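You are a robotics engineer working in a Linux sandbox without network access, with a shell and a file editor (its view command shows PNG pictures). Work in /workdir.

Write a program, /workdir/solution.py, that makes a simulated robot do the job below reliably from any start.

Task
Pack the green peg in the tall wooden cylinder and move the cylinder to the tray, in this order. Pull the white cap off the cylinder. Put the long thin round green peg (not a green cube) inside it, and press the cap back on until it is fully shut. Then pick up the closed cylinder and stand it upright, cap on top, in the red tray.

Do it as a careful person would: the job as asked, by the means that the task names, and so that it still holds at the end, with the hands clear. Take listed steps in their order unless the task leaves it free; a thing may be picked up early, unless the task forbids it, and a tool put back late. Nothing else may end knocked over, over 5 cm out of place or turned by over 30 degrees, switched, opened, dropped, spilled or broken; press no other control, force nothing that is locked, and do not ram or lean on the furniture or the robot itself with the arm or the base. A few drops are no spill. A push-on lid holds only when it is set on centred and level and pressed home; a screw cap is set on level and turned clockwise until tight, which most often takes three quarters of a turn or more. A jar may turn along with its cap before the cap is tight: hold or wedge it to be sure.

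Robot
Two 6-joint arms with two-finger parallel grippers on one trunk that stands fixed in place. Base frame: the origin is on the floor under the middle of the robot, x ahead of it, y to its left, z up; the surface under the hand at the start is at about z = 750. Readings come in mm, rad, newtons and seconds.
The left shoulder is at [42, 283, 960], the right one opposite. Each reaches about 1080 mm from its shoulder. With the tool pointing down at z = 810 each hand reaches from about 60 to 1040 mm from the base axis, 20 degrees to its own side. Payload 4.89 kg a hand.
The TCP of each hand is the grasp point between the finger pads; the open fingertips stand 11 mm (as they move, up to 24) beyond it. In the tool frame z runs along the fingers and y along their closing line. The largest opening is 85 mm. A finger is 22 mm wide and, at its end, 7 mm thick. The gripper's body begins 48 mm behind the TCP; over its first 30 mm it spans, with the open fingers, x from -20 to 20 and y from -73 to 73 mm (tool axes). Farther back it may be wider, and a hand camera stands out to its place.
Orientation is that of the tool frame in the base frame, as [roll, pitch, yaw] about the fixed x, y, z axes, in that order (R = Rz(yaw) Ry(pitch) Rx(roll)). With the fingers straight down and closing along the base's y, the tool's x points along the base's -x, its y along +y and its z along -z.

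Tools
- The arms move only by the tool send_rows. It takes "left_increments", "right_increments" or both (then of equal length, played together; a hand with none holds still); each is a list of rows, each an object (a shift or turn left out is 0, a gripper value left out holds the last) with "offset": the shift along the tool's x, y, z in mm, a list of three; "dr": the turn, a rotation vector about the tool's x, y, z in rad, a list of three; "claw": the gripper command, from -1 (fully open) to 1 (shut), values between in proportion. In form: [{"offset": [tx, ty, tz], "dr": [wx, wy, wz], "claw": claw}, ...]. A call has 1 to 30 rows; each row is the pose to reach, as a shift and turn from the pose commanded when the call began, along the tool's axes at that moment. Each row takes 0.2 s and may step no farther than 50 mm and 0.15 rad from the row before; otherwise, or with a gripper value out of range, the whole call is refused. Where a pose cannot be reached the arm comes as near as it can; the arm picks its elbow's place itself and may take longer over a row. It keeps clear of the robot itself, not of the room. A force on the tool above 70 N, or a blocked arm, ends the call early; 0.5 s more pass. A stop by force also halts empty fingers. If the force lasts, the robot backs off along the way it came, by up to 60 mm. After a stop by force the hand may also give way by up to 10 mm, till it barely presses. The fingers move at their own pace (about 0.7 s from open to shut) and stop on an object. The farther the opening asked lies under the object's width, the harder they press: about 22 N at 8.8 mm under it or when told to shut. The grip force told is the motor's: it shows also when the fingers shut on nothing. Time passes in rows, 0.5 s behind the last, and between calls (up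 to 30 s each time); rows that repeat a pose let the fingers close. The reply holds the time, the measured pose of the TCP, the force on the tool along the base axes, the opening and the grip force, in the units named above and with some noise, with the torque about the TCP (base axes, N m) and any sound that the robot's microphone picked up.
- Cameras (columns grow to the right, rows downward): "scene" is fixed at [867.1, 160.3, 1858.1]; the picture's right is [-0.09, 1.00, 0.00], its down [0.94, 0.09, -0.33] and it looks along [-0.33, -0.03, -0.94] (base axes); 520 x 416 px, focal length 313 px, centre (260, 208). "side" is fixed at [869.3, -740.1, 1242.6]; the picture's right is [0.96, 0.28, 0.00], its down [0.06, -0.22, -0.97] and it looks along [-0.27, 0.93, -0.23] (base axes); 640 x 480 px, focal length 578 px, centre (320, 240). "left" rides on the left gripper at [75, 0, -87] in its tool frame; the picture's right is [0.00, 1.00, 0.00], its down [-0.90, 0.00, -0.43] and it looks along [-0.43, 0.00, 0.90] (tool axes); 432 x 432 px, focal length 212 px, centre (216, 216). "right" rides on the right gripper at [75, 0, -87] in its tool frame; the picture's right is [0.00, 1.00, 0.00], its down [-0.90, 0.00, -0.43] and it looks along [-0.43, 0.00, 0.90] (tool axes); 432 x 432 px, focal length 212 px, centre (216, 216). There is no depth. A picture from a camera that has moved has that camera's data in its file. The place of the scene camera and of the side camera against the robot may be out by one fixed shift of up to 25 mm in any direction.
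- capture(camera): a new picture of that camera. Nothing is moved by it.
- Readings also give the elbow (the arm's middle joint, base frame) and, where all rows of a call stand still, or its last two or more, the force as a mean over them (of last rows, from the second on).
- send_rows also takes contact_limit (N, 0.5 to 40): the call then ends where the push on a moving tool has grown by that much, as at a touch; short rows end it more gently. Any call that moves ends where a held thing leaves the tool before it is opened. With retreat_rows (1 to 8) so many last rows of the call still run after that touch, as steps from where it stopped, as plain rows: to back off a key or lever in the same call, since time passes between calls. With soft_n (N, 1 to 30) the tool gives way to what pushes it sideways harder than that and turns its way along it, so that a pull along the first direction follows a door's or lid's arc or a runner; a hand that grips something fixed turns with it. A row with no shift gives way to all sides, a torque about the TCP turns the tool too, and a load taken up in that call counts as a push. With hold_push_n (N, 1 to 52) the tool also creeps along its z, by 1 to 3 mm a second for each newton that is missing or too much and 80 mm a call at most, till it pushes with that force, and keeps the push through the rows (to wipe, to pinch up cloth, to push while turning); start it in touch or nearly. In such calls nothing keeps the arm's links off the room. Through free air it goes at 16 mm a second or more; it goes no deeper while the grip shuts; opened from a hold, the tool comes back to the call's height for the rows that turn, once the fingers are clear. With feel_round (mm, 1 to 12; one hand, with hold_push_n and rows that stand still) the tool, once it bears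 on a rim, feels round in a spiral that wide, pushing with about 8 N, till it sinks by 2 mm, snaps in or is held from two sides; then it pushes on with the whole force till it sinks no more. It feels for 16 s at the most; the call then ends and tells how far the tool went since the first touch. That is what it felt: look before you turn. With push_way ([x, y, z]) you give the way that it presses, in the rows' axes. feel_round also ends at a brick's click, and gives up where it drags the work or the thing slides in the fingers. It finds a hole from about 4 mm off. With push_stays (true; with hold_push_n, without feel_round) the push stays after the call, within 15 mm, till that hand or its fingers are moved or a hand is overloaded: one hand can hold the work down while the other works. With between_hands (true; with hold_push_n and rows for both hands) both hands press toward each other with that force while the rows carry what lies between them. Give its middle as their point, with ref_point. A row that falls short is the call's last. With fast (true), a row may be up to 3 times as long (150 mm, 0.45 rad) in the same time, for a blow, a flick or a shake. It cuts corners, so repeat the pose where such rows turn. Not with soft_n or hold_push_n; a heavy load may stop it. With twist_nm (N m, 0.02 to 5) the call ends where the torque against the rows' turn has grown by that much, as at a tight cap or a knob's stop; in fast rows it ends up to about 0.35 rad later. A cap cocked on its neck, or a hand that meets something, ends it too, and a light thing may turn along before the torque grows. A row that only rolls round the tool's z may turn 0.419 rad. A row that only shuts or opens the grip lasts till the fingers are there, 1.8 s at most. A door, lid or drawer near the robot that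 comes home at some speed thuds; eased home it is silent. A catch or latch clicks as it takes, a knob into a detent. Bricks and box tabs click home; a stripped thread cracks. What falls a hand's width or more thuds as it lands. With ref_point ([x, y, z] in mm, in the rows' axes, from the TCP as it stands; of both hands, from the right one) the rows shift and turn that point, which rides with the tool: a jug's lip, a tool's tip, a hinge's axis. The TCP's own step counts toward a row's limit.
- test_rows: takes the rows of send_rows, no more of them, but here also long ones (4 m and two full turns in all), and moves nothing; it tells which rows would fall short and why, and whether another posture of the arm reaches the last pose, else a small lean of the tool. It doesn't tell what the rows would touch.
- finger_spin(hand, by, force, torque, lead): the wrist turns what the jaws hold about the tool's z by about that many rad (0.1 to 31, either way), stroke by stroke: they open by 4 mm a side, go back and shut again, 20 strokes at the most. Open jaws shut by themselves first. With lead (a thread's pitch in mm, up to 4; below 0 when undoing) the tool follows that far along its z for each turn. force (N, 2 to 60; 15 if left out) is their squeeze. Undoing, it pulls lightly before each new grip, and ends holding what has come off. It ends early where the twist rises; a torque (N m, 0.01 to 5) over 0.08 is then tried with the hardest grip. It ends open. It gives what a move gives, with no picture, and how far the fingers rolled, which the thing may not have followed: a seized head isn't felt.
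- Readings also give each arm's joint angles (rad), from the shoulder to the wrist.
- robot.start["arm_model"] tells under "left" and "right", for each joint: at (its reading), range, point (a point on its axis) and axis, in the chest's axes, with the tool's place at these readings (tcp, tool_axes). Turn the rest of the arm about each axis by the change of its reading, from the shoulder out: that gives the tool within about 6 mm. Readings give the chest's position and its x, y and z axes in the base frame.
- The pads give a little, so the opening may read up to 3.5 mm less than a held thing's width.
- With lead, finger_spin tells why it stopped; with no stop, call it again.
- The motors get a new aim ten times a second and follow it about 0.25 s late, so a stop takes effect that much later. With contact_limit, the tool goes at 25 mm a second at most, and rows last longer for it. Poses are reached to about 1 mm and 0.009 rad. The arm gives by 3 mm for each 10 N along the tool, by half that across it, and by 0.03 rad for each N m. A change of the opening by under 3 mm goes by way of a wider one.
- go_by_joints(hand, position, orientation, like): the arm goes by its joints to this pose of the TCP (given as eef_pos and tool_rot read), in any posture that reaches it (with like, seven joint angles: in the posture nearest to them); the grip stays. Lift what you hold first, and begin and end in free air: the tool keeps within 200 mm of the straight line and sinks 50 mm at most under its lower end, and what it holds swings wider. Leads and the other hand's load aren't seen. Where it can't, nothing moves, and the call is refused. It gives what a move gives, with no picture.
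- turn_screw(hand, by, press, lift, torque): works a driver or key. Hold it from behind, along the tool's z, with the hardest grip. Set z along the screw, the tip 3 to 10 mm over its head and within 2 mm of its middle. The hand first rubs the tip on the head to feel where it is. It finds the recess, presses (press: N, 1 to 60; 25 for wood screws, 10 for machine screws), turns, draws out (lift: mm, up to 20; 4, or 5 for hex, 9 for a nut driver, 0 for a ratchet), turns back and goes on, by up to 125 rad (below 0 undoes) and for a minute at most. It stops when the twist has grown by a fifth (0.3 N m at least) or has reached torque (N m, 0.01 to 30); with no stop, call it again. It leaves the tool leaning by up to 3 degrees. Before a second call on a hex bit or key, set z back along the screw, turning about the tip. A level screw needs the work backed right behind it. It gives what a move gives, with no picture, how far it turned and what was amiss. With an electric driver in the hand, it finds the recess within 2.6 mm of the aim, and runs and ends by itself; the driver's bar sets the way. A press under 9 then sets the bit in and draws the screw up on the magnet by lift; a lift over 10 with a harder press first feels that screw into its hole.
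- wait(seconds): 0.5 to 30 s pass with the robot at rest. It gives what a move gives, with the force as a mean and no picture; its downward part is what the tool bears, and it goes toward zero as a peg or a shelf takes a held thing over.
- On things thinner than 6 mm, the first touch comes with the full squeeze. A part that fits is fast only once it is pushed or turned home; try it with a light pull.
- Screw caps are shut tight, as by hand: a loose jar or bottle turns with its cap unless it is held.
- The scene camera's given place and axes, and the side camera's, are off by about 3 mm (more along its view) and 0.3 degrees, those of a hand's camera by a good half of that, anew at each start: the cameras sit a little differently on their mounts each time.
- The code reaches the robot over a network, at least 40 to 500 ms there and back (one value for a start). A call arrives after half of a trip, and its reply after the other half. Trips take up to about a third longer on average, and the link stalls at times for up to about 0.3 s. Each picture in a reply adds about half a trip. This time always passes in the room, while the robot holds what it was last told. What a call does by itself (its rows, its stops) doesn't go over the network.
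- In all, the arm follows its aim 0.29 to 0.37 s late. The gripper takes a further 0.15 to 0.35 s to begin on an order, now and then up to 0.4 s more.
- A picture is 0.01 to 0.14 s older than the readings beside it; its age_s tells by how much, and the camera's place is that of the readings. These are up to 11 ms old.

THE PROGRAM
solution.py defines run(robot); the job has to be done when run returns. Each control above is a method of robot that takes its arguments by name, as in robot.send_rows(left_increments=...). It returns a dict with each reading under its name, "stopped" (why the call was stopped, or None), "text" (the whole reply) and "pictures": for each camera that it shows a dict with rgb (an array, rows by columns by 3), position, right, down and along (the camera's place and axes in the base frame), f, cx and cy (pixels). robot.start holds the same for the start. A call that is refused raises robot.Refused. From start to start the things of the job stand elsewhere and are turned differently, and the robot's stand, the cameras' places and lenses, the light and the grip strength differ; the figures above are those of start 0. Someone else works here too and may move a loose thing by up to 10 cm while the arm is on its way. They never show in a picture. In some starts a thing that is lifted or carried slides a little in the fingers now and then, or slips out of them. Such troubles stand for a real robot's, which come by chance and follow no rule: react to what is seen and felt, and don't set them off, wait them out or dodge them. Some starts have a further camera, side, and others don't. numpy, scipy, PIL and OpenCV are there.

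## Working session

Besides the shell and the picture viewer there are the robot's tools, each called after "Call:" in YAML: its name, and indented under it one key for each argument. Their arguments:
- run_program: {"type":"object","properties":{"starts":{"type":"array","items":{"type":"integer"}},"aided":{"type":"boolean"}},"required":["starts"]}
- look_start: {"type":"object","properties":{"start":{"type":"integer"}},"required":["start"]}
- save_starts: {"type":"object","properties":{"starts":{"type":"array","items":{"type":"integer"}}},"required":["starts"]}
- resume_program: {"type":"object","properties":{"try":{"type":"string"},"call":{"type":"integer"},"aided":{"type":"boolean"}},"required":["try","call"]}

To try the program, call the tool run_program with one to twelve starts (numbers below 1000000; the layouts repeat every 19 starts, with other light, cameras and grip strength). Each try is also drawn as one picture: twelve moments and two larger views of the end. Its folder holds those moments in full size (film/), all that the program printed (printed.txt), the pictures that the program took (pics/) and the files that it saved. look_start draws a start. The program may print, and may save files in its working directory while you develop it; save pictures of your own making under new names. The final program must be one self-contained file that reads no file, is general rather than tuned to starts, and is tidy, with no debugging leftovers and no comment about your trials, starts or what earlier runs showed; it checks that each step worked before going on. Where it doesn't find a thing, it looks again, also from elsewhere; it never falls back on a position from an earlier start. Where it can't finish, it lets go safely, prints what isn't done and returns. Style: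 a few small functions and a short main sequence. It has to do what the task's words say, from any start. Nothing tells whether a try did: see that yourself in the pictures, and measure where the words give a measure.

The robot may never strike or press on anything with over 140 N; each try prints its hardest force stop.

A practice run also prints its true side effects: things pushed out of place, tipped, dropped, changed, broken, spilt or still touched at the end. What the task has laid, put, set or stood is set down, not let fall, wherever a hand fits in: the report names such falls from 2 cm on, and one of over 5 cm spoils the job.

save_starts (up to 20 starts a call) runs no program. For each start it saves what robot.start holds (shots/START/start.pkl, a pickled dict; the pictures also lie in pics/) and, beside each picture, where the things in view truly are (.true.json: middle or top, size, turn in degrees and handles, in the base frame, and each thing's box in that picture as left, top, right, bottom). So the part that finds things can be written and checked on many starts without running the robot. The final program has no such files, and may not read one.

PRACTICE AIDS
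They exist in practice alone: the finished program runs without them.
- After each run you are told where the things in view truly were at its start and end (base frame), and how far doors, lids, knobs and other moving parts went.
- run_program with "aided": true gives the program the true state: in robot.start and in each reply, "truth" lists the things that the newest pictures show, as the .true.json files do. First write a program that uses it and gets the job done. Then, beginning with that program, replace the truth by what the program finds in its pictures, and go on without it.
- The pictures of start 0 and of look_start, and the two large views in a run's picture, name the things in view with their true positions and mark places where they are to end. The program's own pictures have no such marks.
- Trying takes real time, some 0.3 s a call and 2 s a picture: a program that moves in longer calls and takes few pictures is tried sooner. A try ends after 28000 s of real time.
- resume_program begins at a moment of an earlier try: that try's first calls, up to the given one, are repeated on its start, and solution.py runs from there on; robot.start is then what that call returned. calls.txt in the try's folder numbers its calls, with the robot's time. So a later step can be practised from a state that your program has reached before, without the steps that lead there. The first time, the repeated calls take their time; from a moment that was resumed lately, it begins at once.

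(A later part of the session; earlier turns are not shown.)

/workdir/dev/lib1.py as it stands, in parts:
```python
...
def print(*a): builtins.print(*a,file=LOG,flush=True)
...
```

```bash
cd /workdir; ls; ls dev runs | head -80; cat dev/p1_vision.py
```

```text
dev
my
pics
runs
shots
solution.py
start0
dev:
col.py
e1.py
e2.py
e3.py
kin.py
lib0.py
lib1.py
p1_vision.py
t1.py

runs:
002_start14
003_start0
004_start1
004_start10
004_start13
004_start15
004_start16
004_start2
004_start4
004_start5
004_start6
004_start7
004_start8
004_start9
005_start14
005_start21
"""Pack the green peg in the wooden tube, press the cap on, and stand the tube in the red tray.

The left hand handles the tube and the peg, the right hand the cap. Lengths are in mm, in the base frame.
"""
import cv2
import numpy as np
from scipy.spatial.transform import Rotation

TABLE = 750.0
TUBE_RADIUS = 26.0
SHOULDER, MOUTH, CAP_TOP = 213.0, 236.0, 240.0      # heights over the tube's foot
PEG_SIZE = (70.0, 16.0)
TRAY_SIZE = (140.0, 92.0)

GRIP_HEIGHT = 148.0         # of the side grip, over the tube's foot
GRIP_LEAN = 1.13            # of the side grip, from straight down
GRIP_SHORT = 3.0            # the TCP stays this far before the tube's axis
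CARRY_GAP = 65.0            # under the carried tube
TRAVEL_Z = TABLE + 340.0    # the fingers pass over the standing tube
CAP_REACH = 800.0           # from an arm's base, for work on the cap from above
PEG_ROOM = 110.0            # between peg and tube, for a hand that picks the peg up
OPEN = 85.0

UP = np.array([0.0, 0.0, 1.0])
CELL = 2.0
PLAN = np.stack(np.meshgrid(np.arange(300, 1200, CELL), np.arange(-600, 600, CELL), indexing="ij"), -1)


class Setback(Exception):
    """A step did not work out."""


def require(condition, trouble):
    if not condition:
        raise Setback(trouble)


def way(heading):
    return np.array([np.cos(heading), np.sin(heading), 0.0])


def at(place, z):
    """The point (or points) over a place, at height z."""
    place = np.asarray(place, float)[..., :2]
    return np.concatenate([place, np.full(place.shape[:-1] + (1,), float(z))], -1)


def apart(a, b):
    """Horizontal distance."""
    return np.linalg.norm(np.asarray(a)[..., :2] - np.asarray(b)[..., :2], axis=-1)


# ---------------------------------------------------------------- seeing

class View:
    """A picture, white-balanced on its grey surfaces, with its camera's geometry and colour masks."""

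    def __init__(self, picture):
        self.eye = np.array(picture["position"], float)
        self.axes = np.array([picture["right"], picture["down"], picture["along"]], float)
        self.focal, self.centre = picture["f"], np.array([picture["cx"], picture["cy"]]) - 0.5
        rgb = cv2.GaussianBlur(np.asarray(picture["rgb"], np.float32), (0, 0), 0.6)
        grey = rgb[(np.ptp(rgb, axis=2) < 0.25 * rgb.max(2)) & (rgb.max(2) > 40)]
        self.rgb = rgb / np.median(grey[grey.sum(1) >= np.median(grey.sum(1))], axis=0)
        r, g, b = cv2.split(self.rgb)
        self.light, chroma = (r + g + b) / 3, np.ptp(self.rgb, axis=2)
        self.warmth = r - b
        self.wood = (r > 0.14) & (g > 0.64 * r) & (g < 0.9 * r) & (b > 0.27 * r) & (b < 0.66 * r)
        self.green = (g > 0.08) & (g > 1.25 * r) & (g > 1.07 * b)
        self.red = (r > 0.2) & (g < 0.64 * r) & (b > 0.68 * g) & (b < 1.15 * g)
        self.robot = (self.light < 0.4) & (chroma < 0.06)
        smooth = cv2.GaussianBlur(self.light, (0, 0), 0.8)
        self.edge = np.hypot(*np.gradient(smooth))
        self.bare = (self.light > 0.62) & (chroma < 0.1) & (self.edge < 0.025)

    def sample(self, image, points):
        """Values of an image where these points show; zero outside the picture."""
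        local = (points - self.eye) @ self.axes.T
        pixels = self.centre + self.focal * local[..., :2] / np.maximum(local[..., 2:], 1e-3)
        pixels = np.clip(pixels, -9, 9999).astype(np.float32)
        return cv2.remap(image.astype(np.float32), pixels, None, cv2.INTER_LINEAR)

    def bearing(self, place):
        """Level unit vectors from the camera toward a place, and across that line."""
        toward = at(place, 0) - at(self.eye, 0)
        toward /= np.linalg.norm(toward, axis=-1, keepdims=True) + 1e-9
        return toward, np.cross(UP, toward)


def tube_fit(view, places, foot=TABLE):
    """How well a view shows an upright wooden tube at each of a grid of places (1 at best)."""
    toward, across = view.bearing(places)
    evidence = np.where(view.wood, 1.0, np.where(view.robot, 0.0, -1.0))
    axis = [at(places, foot + z) for z in np.linspace(8, SHOULDER - 8, 8)]
    inside = [view.sample(evidence, p + s * across) for p in axis for s in (-18, 0, 18)]
    beside = [view.sample(view.wood, p + s * across) for p in axis for s in (-34, 34)]
    toe = view.sample(evidence, at(places, foot + 4) - 20 * toward)
    before = view.sample(view.wood, at(places, foot) - 36 * toward)
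    return 0.9 * np.mean(inside, 0) + 0.1 * toe - 0.7 * np.mean(beside, 0) - 0.15 * before


def find_tube(views, near=None, foot=TABLE):
    """The place of the standing tube, or None."""
    places = PLAN[::3, ::3]
    fit = np.mean([tube_fit(view, places, foot) for view in views], 0)
    if near is not None:
        fit[apart(places, near) > 160] = -1
    return places.reshape(-1, 2)[fit.argmax()] if fit.max() > 0.5 else None


def measure_tube(view, place, low, high):
    """The tube's axis between two heights, from the two sides of its outline in a close view."""
    sideways = np.arange(-45, 45.1, 0.25)
    for _ in range(2):
        toward, across = view.bearing(place)
        sheet = at(place, 0) + np.linspace(low, high, 25)[:, None, None] * UP + sideways[:, None] * across
        seen = view.sample(view.wood, sheet)[:, len(sideways) // 2] > 0.5
        require(seen.sum() >= 5, "the tube is hidden")
        slope = np.gradient(np.median(view.sample(view.warmth, sheet)[seen], axis=0))
        sides = []
        for sign in (-1, 1):
            rise = np.where(sign * sideways > 12, -sign * slope, 0)
            peak = np.maximum(rise - 0.5 * rise.max(), 0) * (abs(sideways - sideways[rise.argmax()]) < 4)
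            require(peak.any(), "the tube's outline is unclear")
            sides.append(np.arctan2(np.average(sideways, weights=peak), apart(place, view.eye)))
        middle, distance = np.mean(sides), TUBE_RADIUS / np.sin((sides[1] - sides[0]) / 2)
        place = (view.eye + distance * (np.cos(middle) * toward + np.sin(middle) * across))[:2]
    return place


def within(offsets, heading, size, margin=0.0):
    """Which offsets lie in a rectangle of this size and heading."""
    along, across = offsets @ way(heading)[:2], offsets @ way(heading + np.pi / 2)[:2]
    return (abs(along) <= size[0] / 2 + margin) & (abs(across) <= size[1] / 2 + margin)


def find_flat(view, mask, z, size, least):
    """Place and heading of a lone rectangular patch of a colour, lying at height z, or None."""
    plan = view.sample(mask, at(PLAN, z))
    span = CELL * np.arange(-(np.hypot(*size) // (2 * CELL) + 8), np.hypot(*size) // (2 * CELL) + 9)
    offsets = np.stack(np.meshgrid(span, span, indexing="ij"), -1)
    best = (least, None, None)
    for heading in np.arange(0, np.pi, np.pi / 24):
        core = within(offsets, heading, size, -2)
        ring = within(offsets, heading, size, 12) & ~within(offsets, heading, size, 4)
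        fit = cv2.filter2D(plan, -1, (core / core.sum() - 2 * ring / ring.sum()).astype(np.float32))
        if fit.max() > best[0]:
            best = (fit.max(), PLAN.reshape(-1, 2)[fit.argmax()], heading)
    if best[1] is None:
        return None
    patch = PLAN[(plan > 0.5) & within(PLAN - best[1], best[2], size, 8)]
    middle, sides, turn = cv2.minAreaRect(patch.astype(np.float32))
    spread = np.linalg.eigh(np.cov(patch.T))[1][:, 1]
    heading = np.radians(turn + 90 * (sides[0] < sides[1])) if size[1] > 40 else np.arctan2(spread[1], spread[0])
    return np.array(middle), heading


def find_peg(view):
    return find_flat(view, view.green, TABLE + PEG_SIZE[1] / 2, PEG_SIZE, 0.72)


def find_tray(view):
    return find_flat(view, view.red, TABLE + 18, TRAY_SIZE, 0.6)


def clearance(view, z=TABLE):
    """For each cell of the plan, how far the table round it is seen to be bare."""
    bare = view.sample(view.bare, at(PLAN, z)) > 0.5
    return CELL * cv2.distanceTransform(bare.astype(np.uint8), cv2.DIST_L2, 5)
```

```bash
cd /workdir; cat dev/lib1.py; cat dev/e2.py; cat dev/t1.py
```

```text
import numpy as np, pickle, time, re
from scipy.spatial.transform import Rotation as Rot
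np.set_printoptions(precision=1,suppress=True,linewidth=200)
UP=np.array([0,0,1.])
import builtins
LOG=open('log.txt','w')
def print(*a): builtins.print(*a,file=LOG,flush=True)
def frame(head,lean):
    return Rot.from_euler('z',head).as_matrix()@Rot.from_euler('y',-lean).as_matrix()@np.diag([-1.,1,-1])
def way(h): return np.array([np.cos(h),np.sin(h),0])
class Arm:
    def __init__(s,robot,side):
        s.robot,s.side=robot,side; s.model=robot.start['arm_model'][side]
        s.base=np.array(s.model['point'][0][:2]); s.read(robot.start); s.aim=s.pose
    def read(s,r):
        h=s.side
        s.pose=np.array(r[h+'_eef_pos']),Rot.from_euler('xyz',r[h+'_tool_rot']).as_matrix()
        s.width=r[h+'_grip_width']; s.force=np.array(r.get(h+'_mean force',r[h+'_contact_force'])); s.reply=r
    def heading(s,c):
        d=np.array(c[:2])-s.base; return np.arctan2(d[1],d[0])+np.arcsin(137/np.hypot(*d))
    def move(s,p=None,R=None,opening=None,step=40,hold=2,tag='',**kw):
        P,Q=s.pose
        p=P if p is None else np.array(p,float); R=Q if R is None else R
        d=Q.T@(p-P); w=Rot.from_matrix(Q.T@R).as_rotvec()
        n=int(max(1,np.ceil(np.linalg.norm(d)/step),np.ceil(np.linalg.norm(w)/.13)))
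        if n+hold>30:
            r=s.move((P+p)/2,Q@Rot.from_rotvec(w/2).as_matrix(),opening,step,0,tag,**kw)
            return r if r['stopped'] else s.move(p,R,opening,step,hold,tag,**kw)
        rows=[dict(offset=(d*k/n).tolist(),dr=(w*k/n).tolist()) for k in list(range(1,n+1))+[n]*hold]
        if opening is not None:
            for r in rows:r['claw']=1-2*opening/85
        r=s.robot.send_rows(**{s.side+'_increments':rows},**kw); s.read(r)
        s.aim=s.pose if r['stopped'] or 'hold_push_n' in kw else (p,R)
        extra=[l for l in r['text'].split('\n') if not re.match('left|right|chest|time',l)]
        print('%6.1f'%r['time'],s.side[0],tag,s.pose[0],'err',s.pose[0]-p,'%.3f'%Rot.from_matrix(R.T@s.pose[1]).magnitude(),'F',s.force,'w',s.width,r[s.side+'_gripper_force'],extra)
        return r
    def shift(s,d,**kw): return s.move(s.pose[0]+d,**kw)
def snap(robot,c,name=None):
    r=robot.capture(camera=c)
    if name: pickle.dump(r,open(name+'.pkl','wb'))
    return r
KNOWN={}
def see(r,*names):
    for t in r.get('truth',[]):
        KNOWN[t['name']]=t
        if t['name'] in('wooden cylinder','thin peg','white cylinder cap','tray red'): print('      T',t['name'],t.get('centre',t.get('top')),t.get('tilt'),t['yaw'])
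def pos(n): t=KNOWN[n]; return np.array(t.get('centre',t.get('top')))
def run(robot):
    L,R=Arm(robot,'left'),Arm(robot,'right')
    see(robot.start)
    spot=pos('thin peg')+[122,-28,0]; spot[2]=900
    R.move([420,-350,1150],frame(.3,0))
    def grab():
        c=pos('wooden cylinder');h=L.heading(c);p=np.r_[c[:2],900]
        L.move(p-200*way(h)+200*UP,frame(h,1.13),85)
        L.move(p-200*way(h)+30*UP)
        see(snap(robot,'left'))
        c=pos('wooden cylinder');h=L.heading(c);p=np.r_[c[:2],900]
        L.move(p-80*way(h),frame(h,1.13))
        see(snap(robot,'left'))
        c=pos('wooden cylinder');p=np.r_[c[:2],900]
        L.move(p-3*way(h),step=20)
        L.move(opening=0,tag='grip cyl')
    def carry(p):
        L.shift(80*UP,step=20,tag='lift')
        h=L.heading(p)
        L.move(np.r_[p[:2],980]-3*way(h),frame(h,1.13),step=25,tag='carry')
        see(snap(robot,'scene'))
        L.shift(-50*UP,step=20)
        L.shift(-45*UP,step=5,contact_limit=3,tag='set')
    grab()
    carry(spot)
    see(snap(robot,'left'))
    hold=L.aim
    c=pos('wooden cylinder')
    R.move(np.r_[c[:2],1080],frame(L.heading(c)+.9,0))
    see(snap(robot,'right'))
    R.move(np.r_[c[:2],987],step=20)
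    R.move(opening=0,tag='grip cap')
    seat=R.aim
    R.shift(36*UP,step=3,tag='pull')
    R.shift(50*UP)
    R.move([480,-380,1080],tag='park')
    see(snap(robot,'right','cap'))
    L.move(opening=85)
    h=L.heading(c)
    L.shift(-100*way(h))
    p=pos('thin peg')
    L.shift(150*UP)
    L.move(p+[0,0,200],frame(0,0),36)
    see(snap(robot,'left'))
    p=pos('thin peg');a=np.radians(KNOWN['thin peg']['yaw']+90);a=(a+np.pi/2)%np.pi-np.pi/2
    L.move(p+[0,0,70],frame(a,0))
    see(snap(robot,'left'))
    p=pos('thin peg')
    L.move(np.r_[p[:2],777],step=6,contact_limit=8)
    L.move(opening=0,tag='grip peg')
    L.shift(200*UP,tag='lift')
    see(snap(robot,'left'))
    c=pos('wooden cylinder')
    top=np.r_[c[:2],1050]-18*way(h)
    L.move(top-100*way(h)+20*UP,frame(h,np.pi/2))
    see(snap(robot,'left'))
    L.move(top)
    see(snap(robot,'left'));see(snap(robot,'side'))
    L.shift(-46*UP,step=5,contact_limit=3)
    see(snap(robot,'left'));see(snap(robot,'side'))
    L.move(opening=40,tag='drop')
    L.shift(-120*way(h)+20*UP)
    L.move(hold[0]-100*way(h),hold[1],85)
    see(snap(robot,'left'))
    L.move(*hold,step=20)
    L.move(opening=0,tag='grip cyl')
    R.move(seat[0]+80*UP,seat[1])
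    see(snap(robot,'right'))
    R.move(seat[0]+35*UP)
    R.move(seat[0]-3*UP,step=3,contact_limit=5,tag='cap on')
    R.move(hold_push_n=22,hold=8,tag='press')
    R.move(opening=85)
    R.shift(80*UP)
    see(snap(robot,'right'))
    R.move([420,-350,1150],frame(.3,0))
    see(snap(robot,'scene'))
    carry(pos('tray red'))
    L.move(opening=85)
    L.shift(-100*way(L.heading(L.aim[0])))
    L.shift(150*UP)
    see(snap(robot,'scene'))
exec(open('p1_vision.py').read())
import pickle,json,glob,time
from PIL import Image
np.set_printoptions(precision=1,suppress=True)
for i in range(19):
    s=pickle.load(open(f'../shots/{i}/start.pkl','rb'))
    T={t['name']:t for f in glob.glob(f'../shots/{i}/pics/*.true.json') for t in json.load(open(f))['things']}
    cy=np.array(T['wooden cylinder']['centre'][:2]);pg=np.array(T['thin peg']['centre'][:2]);tr=np.array(T['tray red']['top'][:2])
    V={c:View(p) for c,p in s['pictures'].items()}
    out=[];t0=time.time()
    for c in V:
        f=tube_fit(V[c],PLAN[::3,::3]);p=PLAN[::3,::3].reshape(-1,2)[f.argmax()]
        far=f[apart(PLAN[::3,::3],cy)>120].max()
        a,b=find_peg(V[c]),find_tray(V[c])
        out.append(f"{c[:2]} %.2f/%.2f %3.0f p%s t%s"%(f.max(),far,apart(p,cy),'--' if a is None else '%2.0f'%apart(a[0],pg),'--' if b is None else '%2.0f'%apart(b[0],tr)))
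    print(i,' | '.join(out),'%.1f'%(time.time()-t0))
```

```bash
cd /workdir; cat dev/e3.py; cat dev/kin.py
```

```text
def pos(n): t=KNOWN[n]; return np.array(t.get('centre',t.get('top')))
def run(robot):
    L,R=Arm(robot,'left'),Arm(robot,'right')
    see(robot.start)
    c=pos('wooden cylinder');h=L.heading(c);p=np.r_[c[:2],900]
    L.move(p-200*way(h)+200*UP,frame(h,1.13),85)
    L.move(p-80*way(h),frame(h,1.13))
    L.move(p-3*way(h),frame(h,1.13),step=20)
    for i in range(2): L.move(p-3*way(h),frame(h,1.13),tag='fix')
    L.move(opening=0,tag='grip cyl')
    F=frame(h+.9,0)
    R.move(np.r_[c[:2],1080],F)
    R.move(np.r_[c[:2],987],F,step=20)
    for i in range(2): R.move(np.r_[c[:2],987],F,tag='fix')
    R.move(opening=0,tag='grip cap')
    seat=R.pose
    for off,w in [((0,0),4),((1,0),4),((0,1.5),4),((-2.5,0),4),((2,-3),6),((-4,4),8),((7,3),10)]:
        print('=====',off,w)
        R.move(seat[0]+36*UP,seat[1],step=3,tag='pull')
        t=seat[0]+32*UP+np.r_[off,0]
        for i in range(3): R.move(t,seat[1],tag='fix')
        r=R.shift(-20*UP,step=3,contact_limit=2,tag='down')
        if r['stopped']:
            R.move(hold_push_n=20,feel_round=w,hold=1,tag='feel')
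        R.move(hold_push_n=22,hold=15,tag='press')
        print('   rel seat',R.pose[0]-seat[0],'L',R.reply['left_eef_pos'],R.reply['left_contact_force'])
        if R.pose[0][2]>seat[0][2]+10:
            R.move(seat[0]+42*UP,seat[1]); R.move(seat[0]+32*UP,seat[1]);R.move(seat[0]+32*UP,seat[1]); R.shift(-20*UP,step=3,contact_limit=2,tag='down');R.move(hold_push_n=20,feel_round=4,hold=1,tag='feel')
        see(snap(robot,'right'))
    R.move(opening=85); R.shift(80*UP); L.move(opening=85); L.shift(-80*way(h))
import numpy as np, pickle
from scipy.spatial.transform import Rotation as Rot
def fk(m,q):
    R=np.eye(3);t=np.zeros(3);pts=[];ax=[]
    for at,p,a,qi in zip(m['at'],m['point'],m['axis'],q):
        p=np.array(p,float);a=np.array(a,float)
        pts.append(R@p+t);ax.append(R@a)
        Ri=Rot.from_rotvec(a*(qi-at)).as_matrix()
        t=R@(p-Ri@p)+t;R=R@Ri
    return R@np.array(m['tcp'])+t+[0,0,960],R@np.array(m['tool_axes']).T,np.array(pts)+[0,0,960],np.array(ax)
def ik(m,p,R,q):
    q=np.array(q,float);lo,hi=np.array(m['range']).T
    for i in range(100):
        P,Q,pts,ax=fk(m,q)
        e=np.r_[(p-P)/300,Rot.from_matrix(R@Q.T).as_rotvec()]
        if np.abs(e).max()<1e-3: return q,True
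        J=np.vstack([np.cross(ax,P-pts).T/300,ax.T])
        d=J.T@np.linalg.solve(J@J.T+1e-3*np.eye(6),e)
        q=np.clip(q+d*min(1,.3/np.abs(d).max()),lo,hi)
    return q,False
def frame(head,lean):
    # lean from straight down toward heading
    return Rot.from_euler('z',head).as_matrix()@Rot.from_euler('y',-lean).as_matrix()@np.diag([-1.,1,-1])
if __name__=='__main__':
    np.set_printoptions(precision=2,suppress=True,linewidth=200)
    s=pickle.load(open('../shots/0/start.pkl','rb'));M=s['arm_model']
    for c in [(1022,94),(1010,132),(700,-53),(802,74),(600,-230),(660,80),(610,80),(750,-100),(800,-200)]:
        for hand,z,lean in [('left',910,1.13),('left',1010,1.13),('right',977,0),('right',1060,0),('right',977,.7)]:
            b=np.array(M[hand]['point'][0][:2]);d=np.array(c)-b
            h=np.arctan2(d[1],d[0])+np.arcsin(137/np.hypot(*d))
            q,ok=ik(M[hand],np.r_[c,z],frame(h,lean),M[hand]['at'])
            print(c,hand,z,lean,round(np.degrees(h)),ok,q,fk(M[hand],q)[2][3:6].round().tolist())
```

View /workdir/start0/pics/000_scene.png

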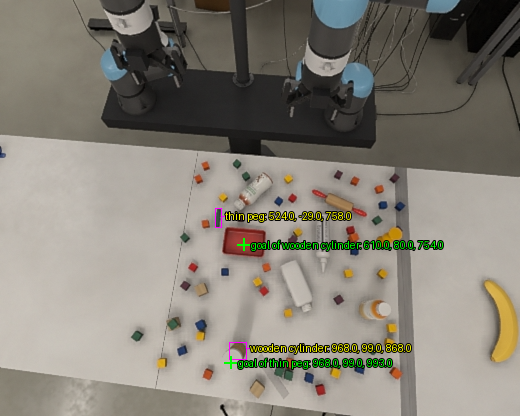

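View /workdir/start0/pics/000_left.png

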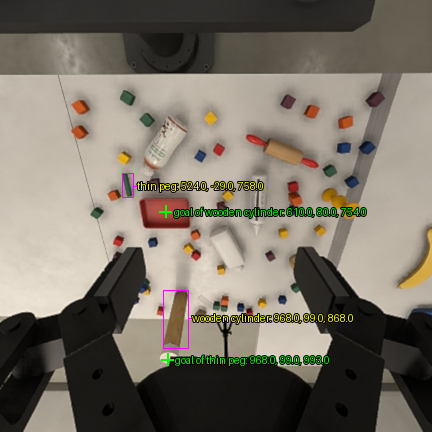

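```bash
cd /workdir; ls runs/003_start0 runs/003_start0/pics; cat runs/003_start0/printed.txt | cut -c1-220 | head -120; cat runs/003_start0/pics/005_left.json
```

```text
runs/003_start0:
calls.txt
cap.pkl
film
film.png
pics
printed.txt
solution.py

runs/003_start0/pics:
000_left.json
000_left.png
000_right.json
000_right.png
000_scene.json
000_scene.png
000_side.json
000_side.png
005_left.json
005_left.png
007_left.json
007_left.png
014_scene.json
014_scene.png
017_left.json
017_left.png
020_right.json
020_right.png
027_right.json
027_right.png
034_left.json
034_left.png
036_left.json
036_left.png
041_left.json
041_left.png
044_left.json
044_left.png
046_left.json
046_left.png
047_side.json
047_side.png
050_left.json
050_left.png
051_side.json
051_side.png
056_left.json
056_left.png
061_right.json
061_right.png
068_right.json
068_right.png
071_scene.json
071_scene.png
074_scene.json
074_scene.png
081_scene.json
081_scene.png
      T wooden cylinder [968.0, 99.0, 868.0] 0 -57.0
      T thin peg [524.0, -29.0, 758.0] 90 -87.0
      T tray red [610.0, 80.0, 754.0] None 90.0
   2.8 r  [ 420.4 -349.  1147.9] err [ 0.4  1.  -2.1] 0.003 F [ 0.3 -0.7 -0.5] w 85.2 0.0 []
   6.1 l  [ 772.4  136.5 1098.4] err [ 0.5 -1.7 -1.6] 0.003 F [ 0.2 -0.1  1. ] w 85.0 0.1 []
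   8.2 l  [772.  136.7 931.1] err [ 0.1 -1.5  1.1] 0.003 F [-0.1  0.1 -0.4] w 85.0 0.1 []
      T wooden cylinder [968.0, 99.0, 868.0] 0 -57.0
      T thin peg [524.0, -29.0, 758.0] 90 -87.0
      T tray red [610.0, 80.0, 754.0] None 90.0
      T white cylinder cap [968.0, 99.0, 977.0] 0 -57.0
  10.3 l  [888.9 114.  900.4] err [-0.6 -0.7  0.4] 0.003 F [ 1.  -0.2  0.1] w 85.0 0.0 []
      T wooden cylinder [968.0, 99.0, 868.0] 0 -57.0
      T thin peg [524.0, -29.0, 758.0] 90 -87.0
      T tray red [610.0, 80.0, 754.0] None 90.0
      T white cylinder cap [968.0, 99.0, 977.0] 0 -57.0
  12.3 l  [964.7  98.7 900.8] err [-0.4 -0.9  0.8] 0.003 F [ 0.9 -0.1  0. ] w 85.0 0.0 []
  14.9 l grip cyl [964.7  98.8 901. ] err [-0.4 -0.8  1. ] 0.005 F [-0.1 -0.   0.1] w 51.1 21.3 []
  16.9 l lift [965.6  98.7 980.6] err [ 0.5 -0.9  0.6] 0.003 F [-0.5 -0.2 -0.8] w 51.1 21.7 []
  21.0 l carry [643.4 -55.3 980. ] err [0.  0.3 0. ] 0.004 F [-0.6 -0.1 -1.1] w 51.1 21.2 []
      T wooden cylinder [647.0, -57.0, 947.0] 0 -75.0
      T thin peg [524.0, -29.0, 758.0] 90 -87.0
      T tray red [610.0, 80.0, 754.0] None 90.0
      T white cylinder cap [646.0, -57.0, 1056.0] 0 -75.0
  22.9 l  [642.7 -55.5 929.9] err [-0.7  0.1 -0.1] 0.004 F [-0.2 -0.1 -1.2] w 51.1 21.4 []
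  25.2 l set [644.  -55.5 900.7] err [ 0.6  0.1 15.7] 0.006 F [0.8 0.7 1. ] w 51.1 20.9 ["stopped in row 9 (left hand): the force on the tool changed by as much as was asked; the commanded pose now lies on the row's line
      T wooden cylinder [647.0, -57.0, 868.0] 0 -75.0
      T thin peg [524.0, -29.0, 758.0] 90 -87.0
      T tray red [610.0, 80.0, 754.0] None 90.0
      T white cylinder cap [647.0, -57.0, 977.0] 0 -75.0
  28.5 r  [ 647.5  -55.6 1077.2] err [ 0.5  1.4 -2.8] 0.004 F [0.4 0.7 0.2] w 85.2 0.1 []
      T wooden cylinder [646.0, -57.0, 868.0] 0 -75.0
      T thin peg [524.0, -29.0, 758.0] 90 -87.0
      T tray red [610.0, 80.0, 754.0] None 90.0
      T white cylinder cap [646.0, -58.0, 977.0] 0 -75.0
  30.7 r  [648.2 -55.4 983.8] err [ 1.2  1.6 -3.2] 0.004 F [ 0.1  0.  -0.3] w 85.2 0.0 []
  33.3 r grip cap [648.7 -56.2 984.3] err [ 1.7  0.8 -2.7] 0.008 F [-0.1 -0.5  1.9] w 52.7 21.2 []
  36.9 r pull [ 646.4  -56.4 1020.1] err [-0.6  0.6 -2.9] 0.008 F [-0.  -0.2  0.1] w 52.7 21.7 ['heard: pop']
  38.4 r  [ 646.5  -56.7 1070.4] err [-0.5  0.3 -2.6] 0.008 F [-0.3  0.1  0.3] w 52.7 22.0 []
  41.5 r park [ 480.4 -378.9 1077.4] err [ 0.4  1.1 -2.6] 0.006 F [-0.5 -0.7 -0.2] w 52.7 21.9 []
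      T wooden cylinder [646.0, -57.0, 868.0] 0 -75.0
      T thin peg [524.0, -29.0, 758.0] 90 -87.0
      T tray red [610.0, 80.0, 754.0] None 90.0
      T white cylinder cap [478.0, -380.0, 1070.0] 0 -75.0
  43.6 l  [643.2 -55.5 900.6] err [-0.8  0.  -0.1] 0.003 F [-0.2 -0.1 -0.1] w 85.1 0.1 []
  45.3 l  [554.9  -7.7 900.5] err [-1.4 -0.2 -0.2] 0.003 F [-1.1  0.6  0.2] w 85.1 0.1 []
  47.3 l  [ 555.2   -6.6 1049.6] err [-1.1  0.9 -1.1] 0.005 F [ 0.   0.  -0.1] w 85.1 0.2 []
  50.4 l  [523.6 -30.  958.6] err [-0.4 -1.   0.6] 0.006 F [-0.1  0.  -0.1] w 36.0 0.0 []
      T wooden cylinder [646.0, -57.0, 868.0] 0 -75.0
      T thin peg [524.0, -29.0, 758.0] 90 -87.0
      T tray red [610.0, 80.0, 754.0] None 90.0
      T white cylinder cap [478.0, -380.0, 1070.0] 0 -75.0
  52.5 l  [523.2 -30.5 827.1] err [-0.8 -1.5 -0.9] 0.011 F [ 0.2 -0.1 -0.3] w 36.0 0.1 []
      T wooden cylinder [646.0, -57.0, 868.0] 0 -75.0
      T thin peg [524.0, -29.0, 758.0] 90 -87.0
      T tray red [610.0, 80.0, 754.0] None 90.0
      T white cylinder cap [478.0, -380.0, 1070.0] 0 -75.0
  55.8 l  [522.8 -29.6 777. ] err [-1.2 -0.6  0. ] 0.011 F [-0.2 -0.3 -0. ] w 36.0 0.1 []
  57.7 l grip peg [522.8 -29.6 777.1] err [-1.2 -0.6  0.1] 0.011 F [ 0.1 -0.1  0.1] w 15.5 21.9 []
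  59.8 l lift [524.3 -29.4 976.7] err [ 0.3 -0.4 -0.3] 0.009 F [-0.1  0.2  0.6] w 15.5 22.4 []
      T wooden cylinder [646.0, -57.0, 868.0] 0 -75.0
      T thin peg [525.0, -29.0, 958.0] 90 -87.0
      T tray red [610.0, 80.0, 754.0] None 90.0
      T white cylinder cap [478.0, -380.0, 1070.0] 0 -75.0
  63.7 l  [ 542.7   -1.  1070.5] err [ 0.2 -0.6  0.5] 0.007 F [-0.4 -0.1  0.7] w 15.5 21.8 []
      T wooden cylinder [646.0, -57.0, 868.0] 0 -75.0
      T thin peg [559.0, -10.0, 1071.0] 0 -89.0
      T tray red [610.0, 80.0, 754.0] None 90.0
      T white cylinder cap [478.0, -380.0, 1070.0] 0 -75.0
  65.5 l  [ 629.8  -49.1 1048.4] err [-0.4 -0.7 -1.6] 0.009 F [ 1.1 -0.5  0.1] w 15.5 21.2 []
      T wooden cylinder [646.0, -57.0, 868.0] 0 -75.0
      T thin peg [647.0, -58.0, 1049.0] 0 -89.0
      T tray red [610.0, 80.0, 754.0] None 90.0
      T white cylinder cap [478.0, -380.0, 1070.0] 0 -75.0
      T wooden cylinder [646.0, -57.0, 868.0] 0 -75.0
      T thin peg [647.0, -58.0, 1049.0] 0 -89.0
      T tray red [610.0, 80.0, 754.0] None 90.0
      T white cylinder cap [478.0, -380.0, 1070.0] 0 -75.0
  68.9 l  [ 630.3  -48.8 1004.2] err [ 0.1 -0.4  0.2] 0.007 F [ 0.2 -0.   0.2] w 15.5 21.8 []
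      T wooden cylinder [646.0, -57.0, 868.0] 0 -75.0
      T thin peg [647.0, -58.0, 1005.0] 0 -89.0
      T tray red [610.0, 80.0, 754.0] None 90.0
      T white cylinder cap [478.0, -380.0, 1070.0] 0 -75.0
      T wooden cylinder [646.0, -57.0, 868.0] 0 -75.0
      T thin peg [647.0, -58.0, 1005.0] 0 -89.0
      T tray red [610.0, 80.0, 754.0] None 90.0
      T white cylinder cap [478.0, -380.0, 1070.0] 0 -75.0
  70.8 l drop [ 630.3  -48.8 1004.2] err [ 0.1 -0.4  0.2] 0.007 F [ 0.1  0.  -0. ] w 39.6 0.1 ['heard: thud']
  72.8 l  [ 524.9    9.6 1024.6] err [-0.   0.4  0.6] 0.007 F [-0.7  0.6 -0.1] w 39.6 0.0 []
  74.7 l  [553.5  -6.8 899.5] err [-2.8  0.7 -1.2] 0.008 F [ 0.3 -0.2 -0.8] w 85.2 0.0 []
      T wooden cylinder [646.0, -57.0, 868.0] 0 -75.0
      T thin peg [651.0, -61.0, 793.0] 0 -106.0
      T tray red [610.0, 80.0, 754.0] None 90.0
      T white cylinder cap [478.0, -380.0, 1070.0] 0 -75.0
  77.0 l  [642.4 -54.3 900.4] err [-1.6  1.2 -0.3] 0.008 F [ 0.7 -0.3 -0.1] w 85.2 0.1 []
  79.6 l grip cyl [642.4 -54.4 900.6] err [-1.6  1.1 -0.1] 0.008 F [-0.1 -0.2 -0.1] w 51.0 21.4 []
  82.7 r  [ 647.3  -57.2 1064.7] err [ 0.3 -0.2 -2.3] 0.006 F [0.4 0.6 0.1] w 52.7 21.5 []
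      T wooden cylinder [647.0, -57.0, 868.0] 0 -75.0
      T thin peg [651.0, -60.0, 793.0] 0 -106.0
      T tray red [610.0, 80.0, 754.0] None 90.0
      T white cylinder cap [645.0, -58.0, 1057.0] 0 -75.0
  84.4 r  [ 648.   -57.7 1019.3] err [ 1.  -0.7 -2.7] 0.008 F [ 0.4  0.1 -0.3] w 52.7 21.3 []
  86.3 r cap on [ 647.8  -56.2 1006.7] err [ 0.8  0.8 22.7] 0.008 F [ 0.1 -0.7  0.5] w 52.7 21.7 ["stopped in row 7 (right hand): the force on the tool changed by as much as was asked; the commanded pose now lies on the 
  88.8 r press [648.5 -56.2 982. ] err [  0.7   0.  -24.7] 0.009 F [1.5 1.6 7.6] w 52.7 21.8 ['heard: snap']
  91.4 r  [648.8 -55.8 982. ] err [0.3 0.4 0. ] 0.002 F [0.1 0.  0. ] w 85.1 0.1 []
  93.0 r  [ 649.5  -56.8 1053.4] err [ 1.  -0.6 -8.6] 0.002 F [-0.2 -0.3  0.8] w 85.1 0.0 []
      T wooden cylinder [647.0, -57.0, 868.0] 0 -75.0
      T thin peg [651.0, -60.0, 793.0] 0 -106.0
      T tray red [610.0, 80.0, 754.0] None 90.0
      T white cylinder cap [647.0, -57.0, 977.0] 0 -76.0
  96.2 r  [ 419.  -350.8 1144.6] err [-1.  -0.8 -5.4] 0.008 F [-1.  -0.7 -0.1] w 85.1 0.1 []
      T wooden cylinder [647.0, -57.0, 868.0] 0 -75.0
      T thin peg [651.0, -60.0, 793.0] 0 -106.0
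      T tray red [610.0, 80.0, 754.0] None 90.0
      T white cylinder cap [647.0, -57.0, 977.0] 0 -76.0
  98.3 l lift [641.3 -54.8 981.1] err [-2.7  0.7  0.4] 0.008 F [ 0.3 -0.2 -1.1] w 51.0 21.7 []
 100.6 l carry [606.1  81.6 980.6] err [-1.1  0.6  0.6] 0.009 F [-0.3  0.3 -1.3] w 51.0 21.6 []
      T wooden cylinder [610.0, 80.0, 948.0] 1 -66.0
      T thin peg [614.0, 77.0, 873.0] 1 -97.0
      T tray red [610.0, 80.0, 754.0] None 90.0
      T white cylinder cap [611.0, 80.0, 1057.0] 1 -67.0
{"position": [663.4, 159.7, 900.9], "right": [0.1977, 0.9803, 0.0018], "down": [-0.0034, -0.0011, 1.0], "along": [0.9803, -0.1977, 0.0031], "f": 211.9, "cx": 216.0, "cy": 216.0, "age_s": 0.028}
```

```bash
cd /workdir; python3 -c "
from PIL import Image
import glob
fs=sorted(glob.glob('runs/003_start0/pics/*_left.png')+glob.glob('runs/003_start0/pics/*_right.png'))[2:]
print(fs)
W=Image.new('RGB',(432*4,432*4))
for i,f in enumerate(fs): W.paste(Image.open(f),(432*(i%4),432*(i//4)))
W.save('my/m1.png')"
```

```text
['runs/003_start0/pics/005_left.png', 'runs/003_start0/pics/007_left.png', 'runs/003_start0/pics/017_left.png', 'runs/003_start0/pics/020_right.png', 'runs/003_start0/pics/027_right.png', 'runs/003_start0/pics/034_left.png', 'runs/003_start0/pics/036_left.png', 'runs/003_start0/pics/041_left.png', 'runs/003_start0/pics/044_left.png', 'runs/003_start0/pics/046_left.png', 'runs/003_start0/pics/050_left.png', 'runs/003_start0/pics/056_left.png', 'runs/003_start0/pics/061_right.png', 'runs/003_start0/pics/068_right.png']
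```

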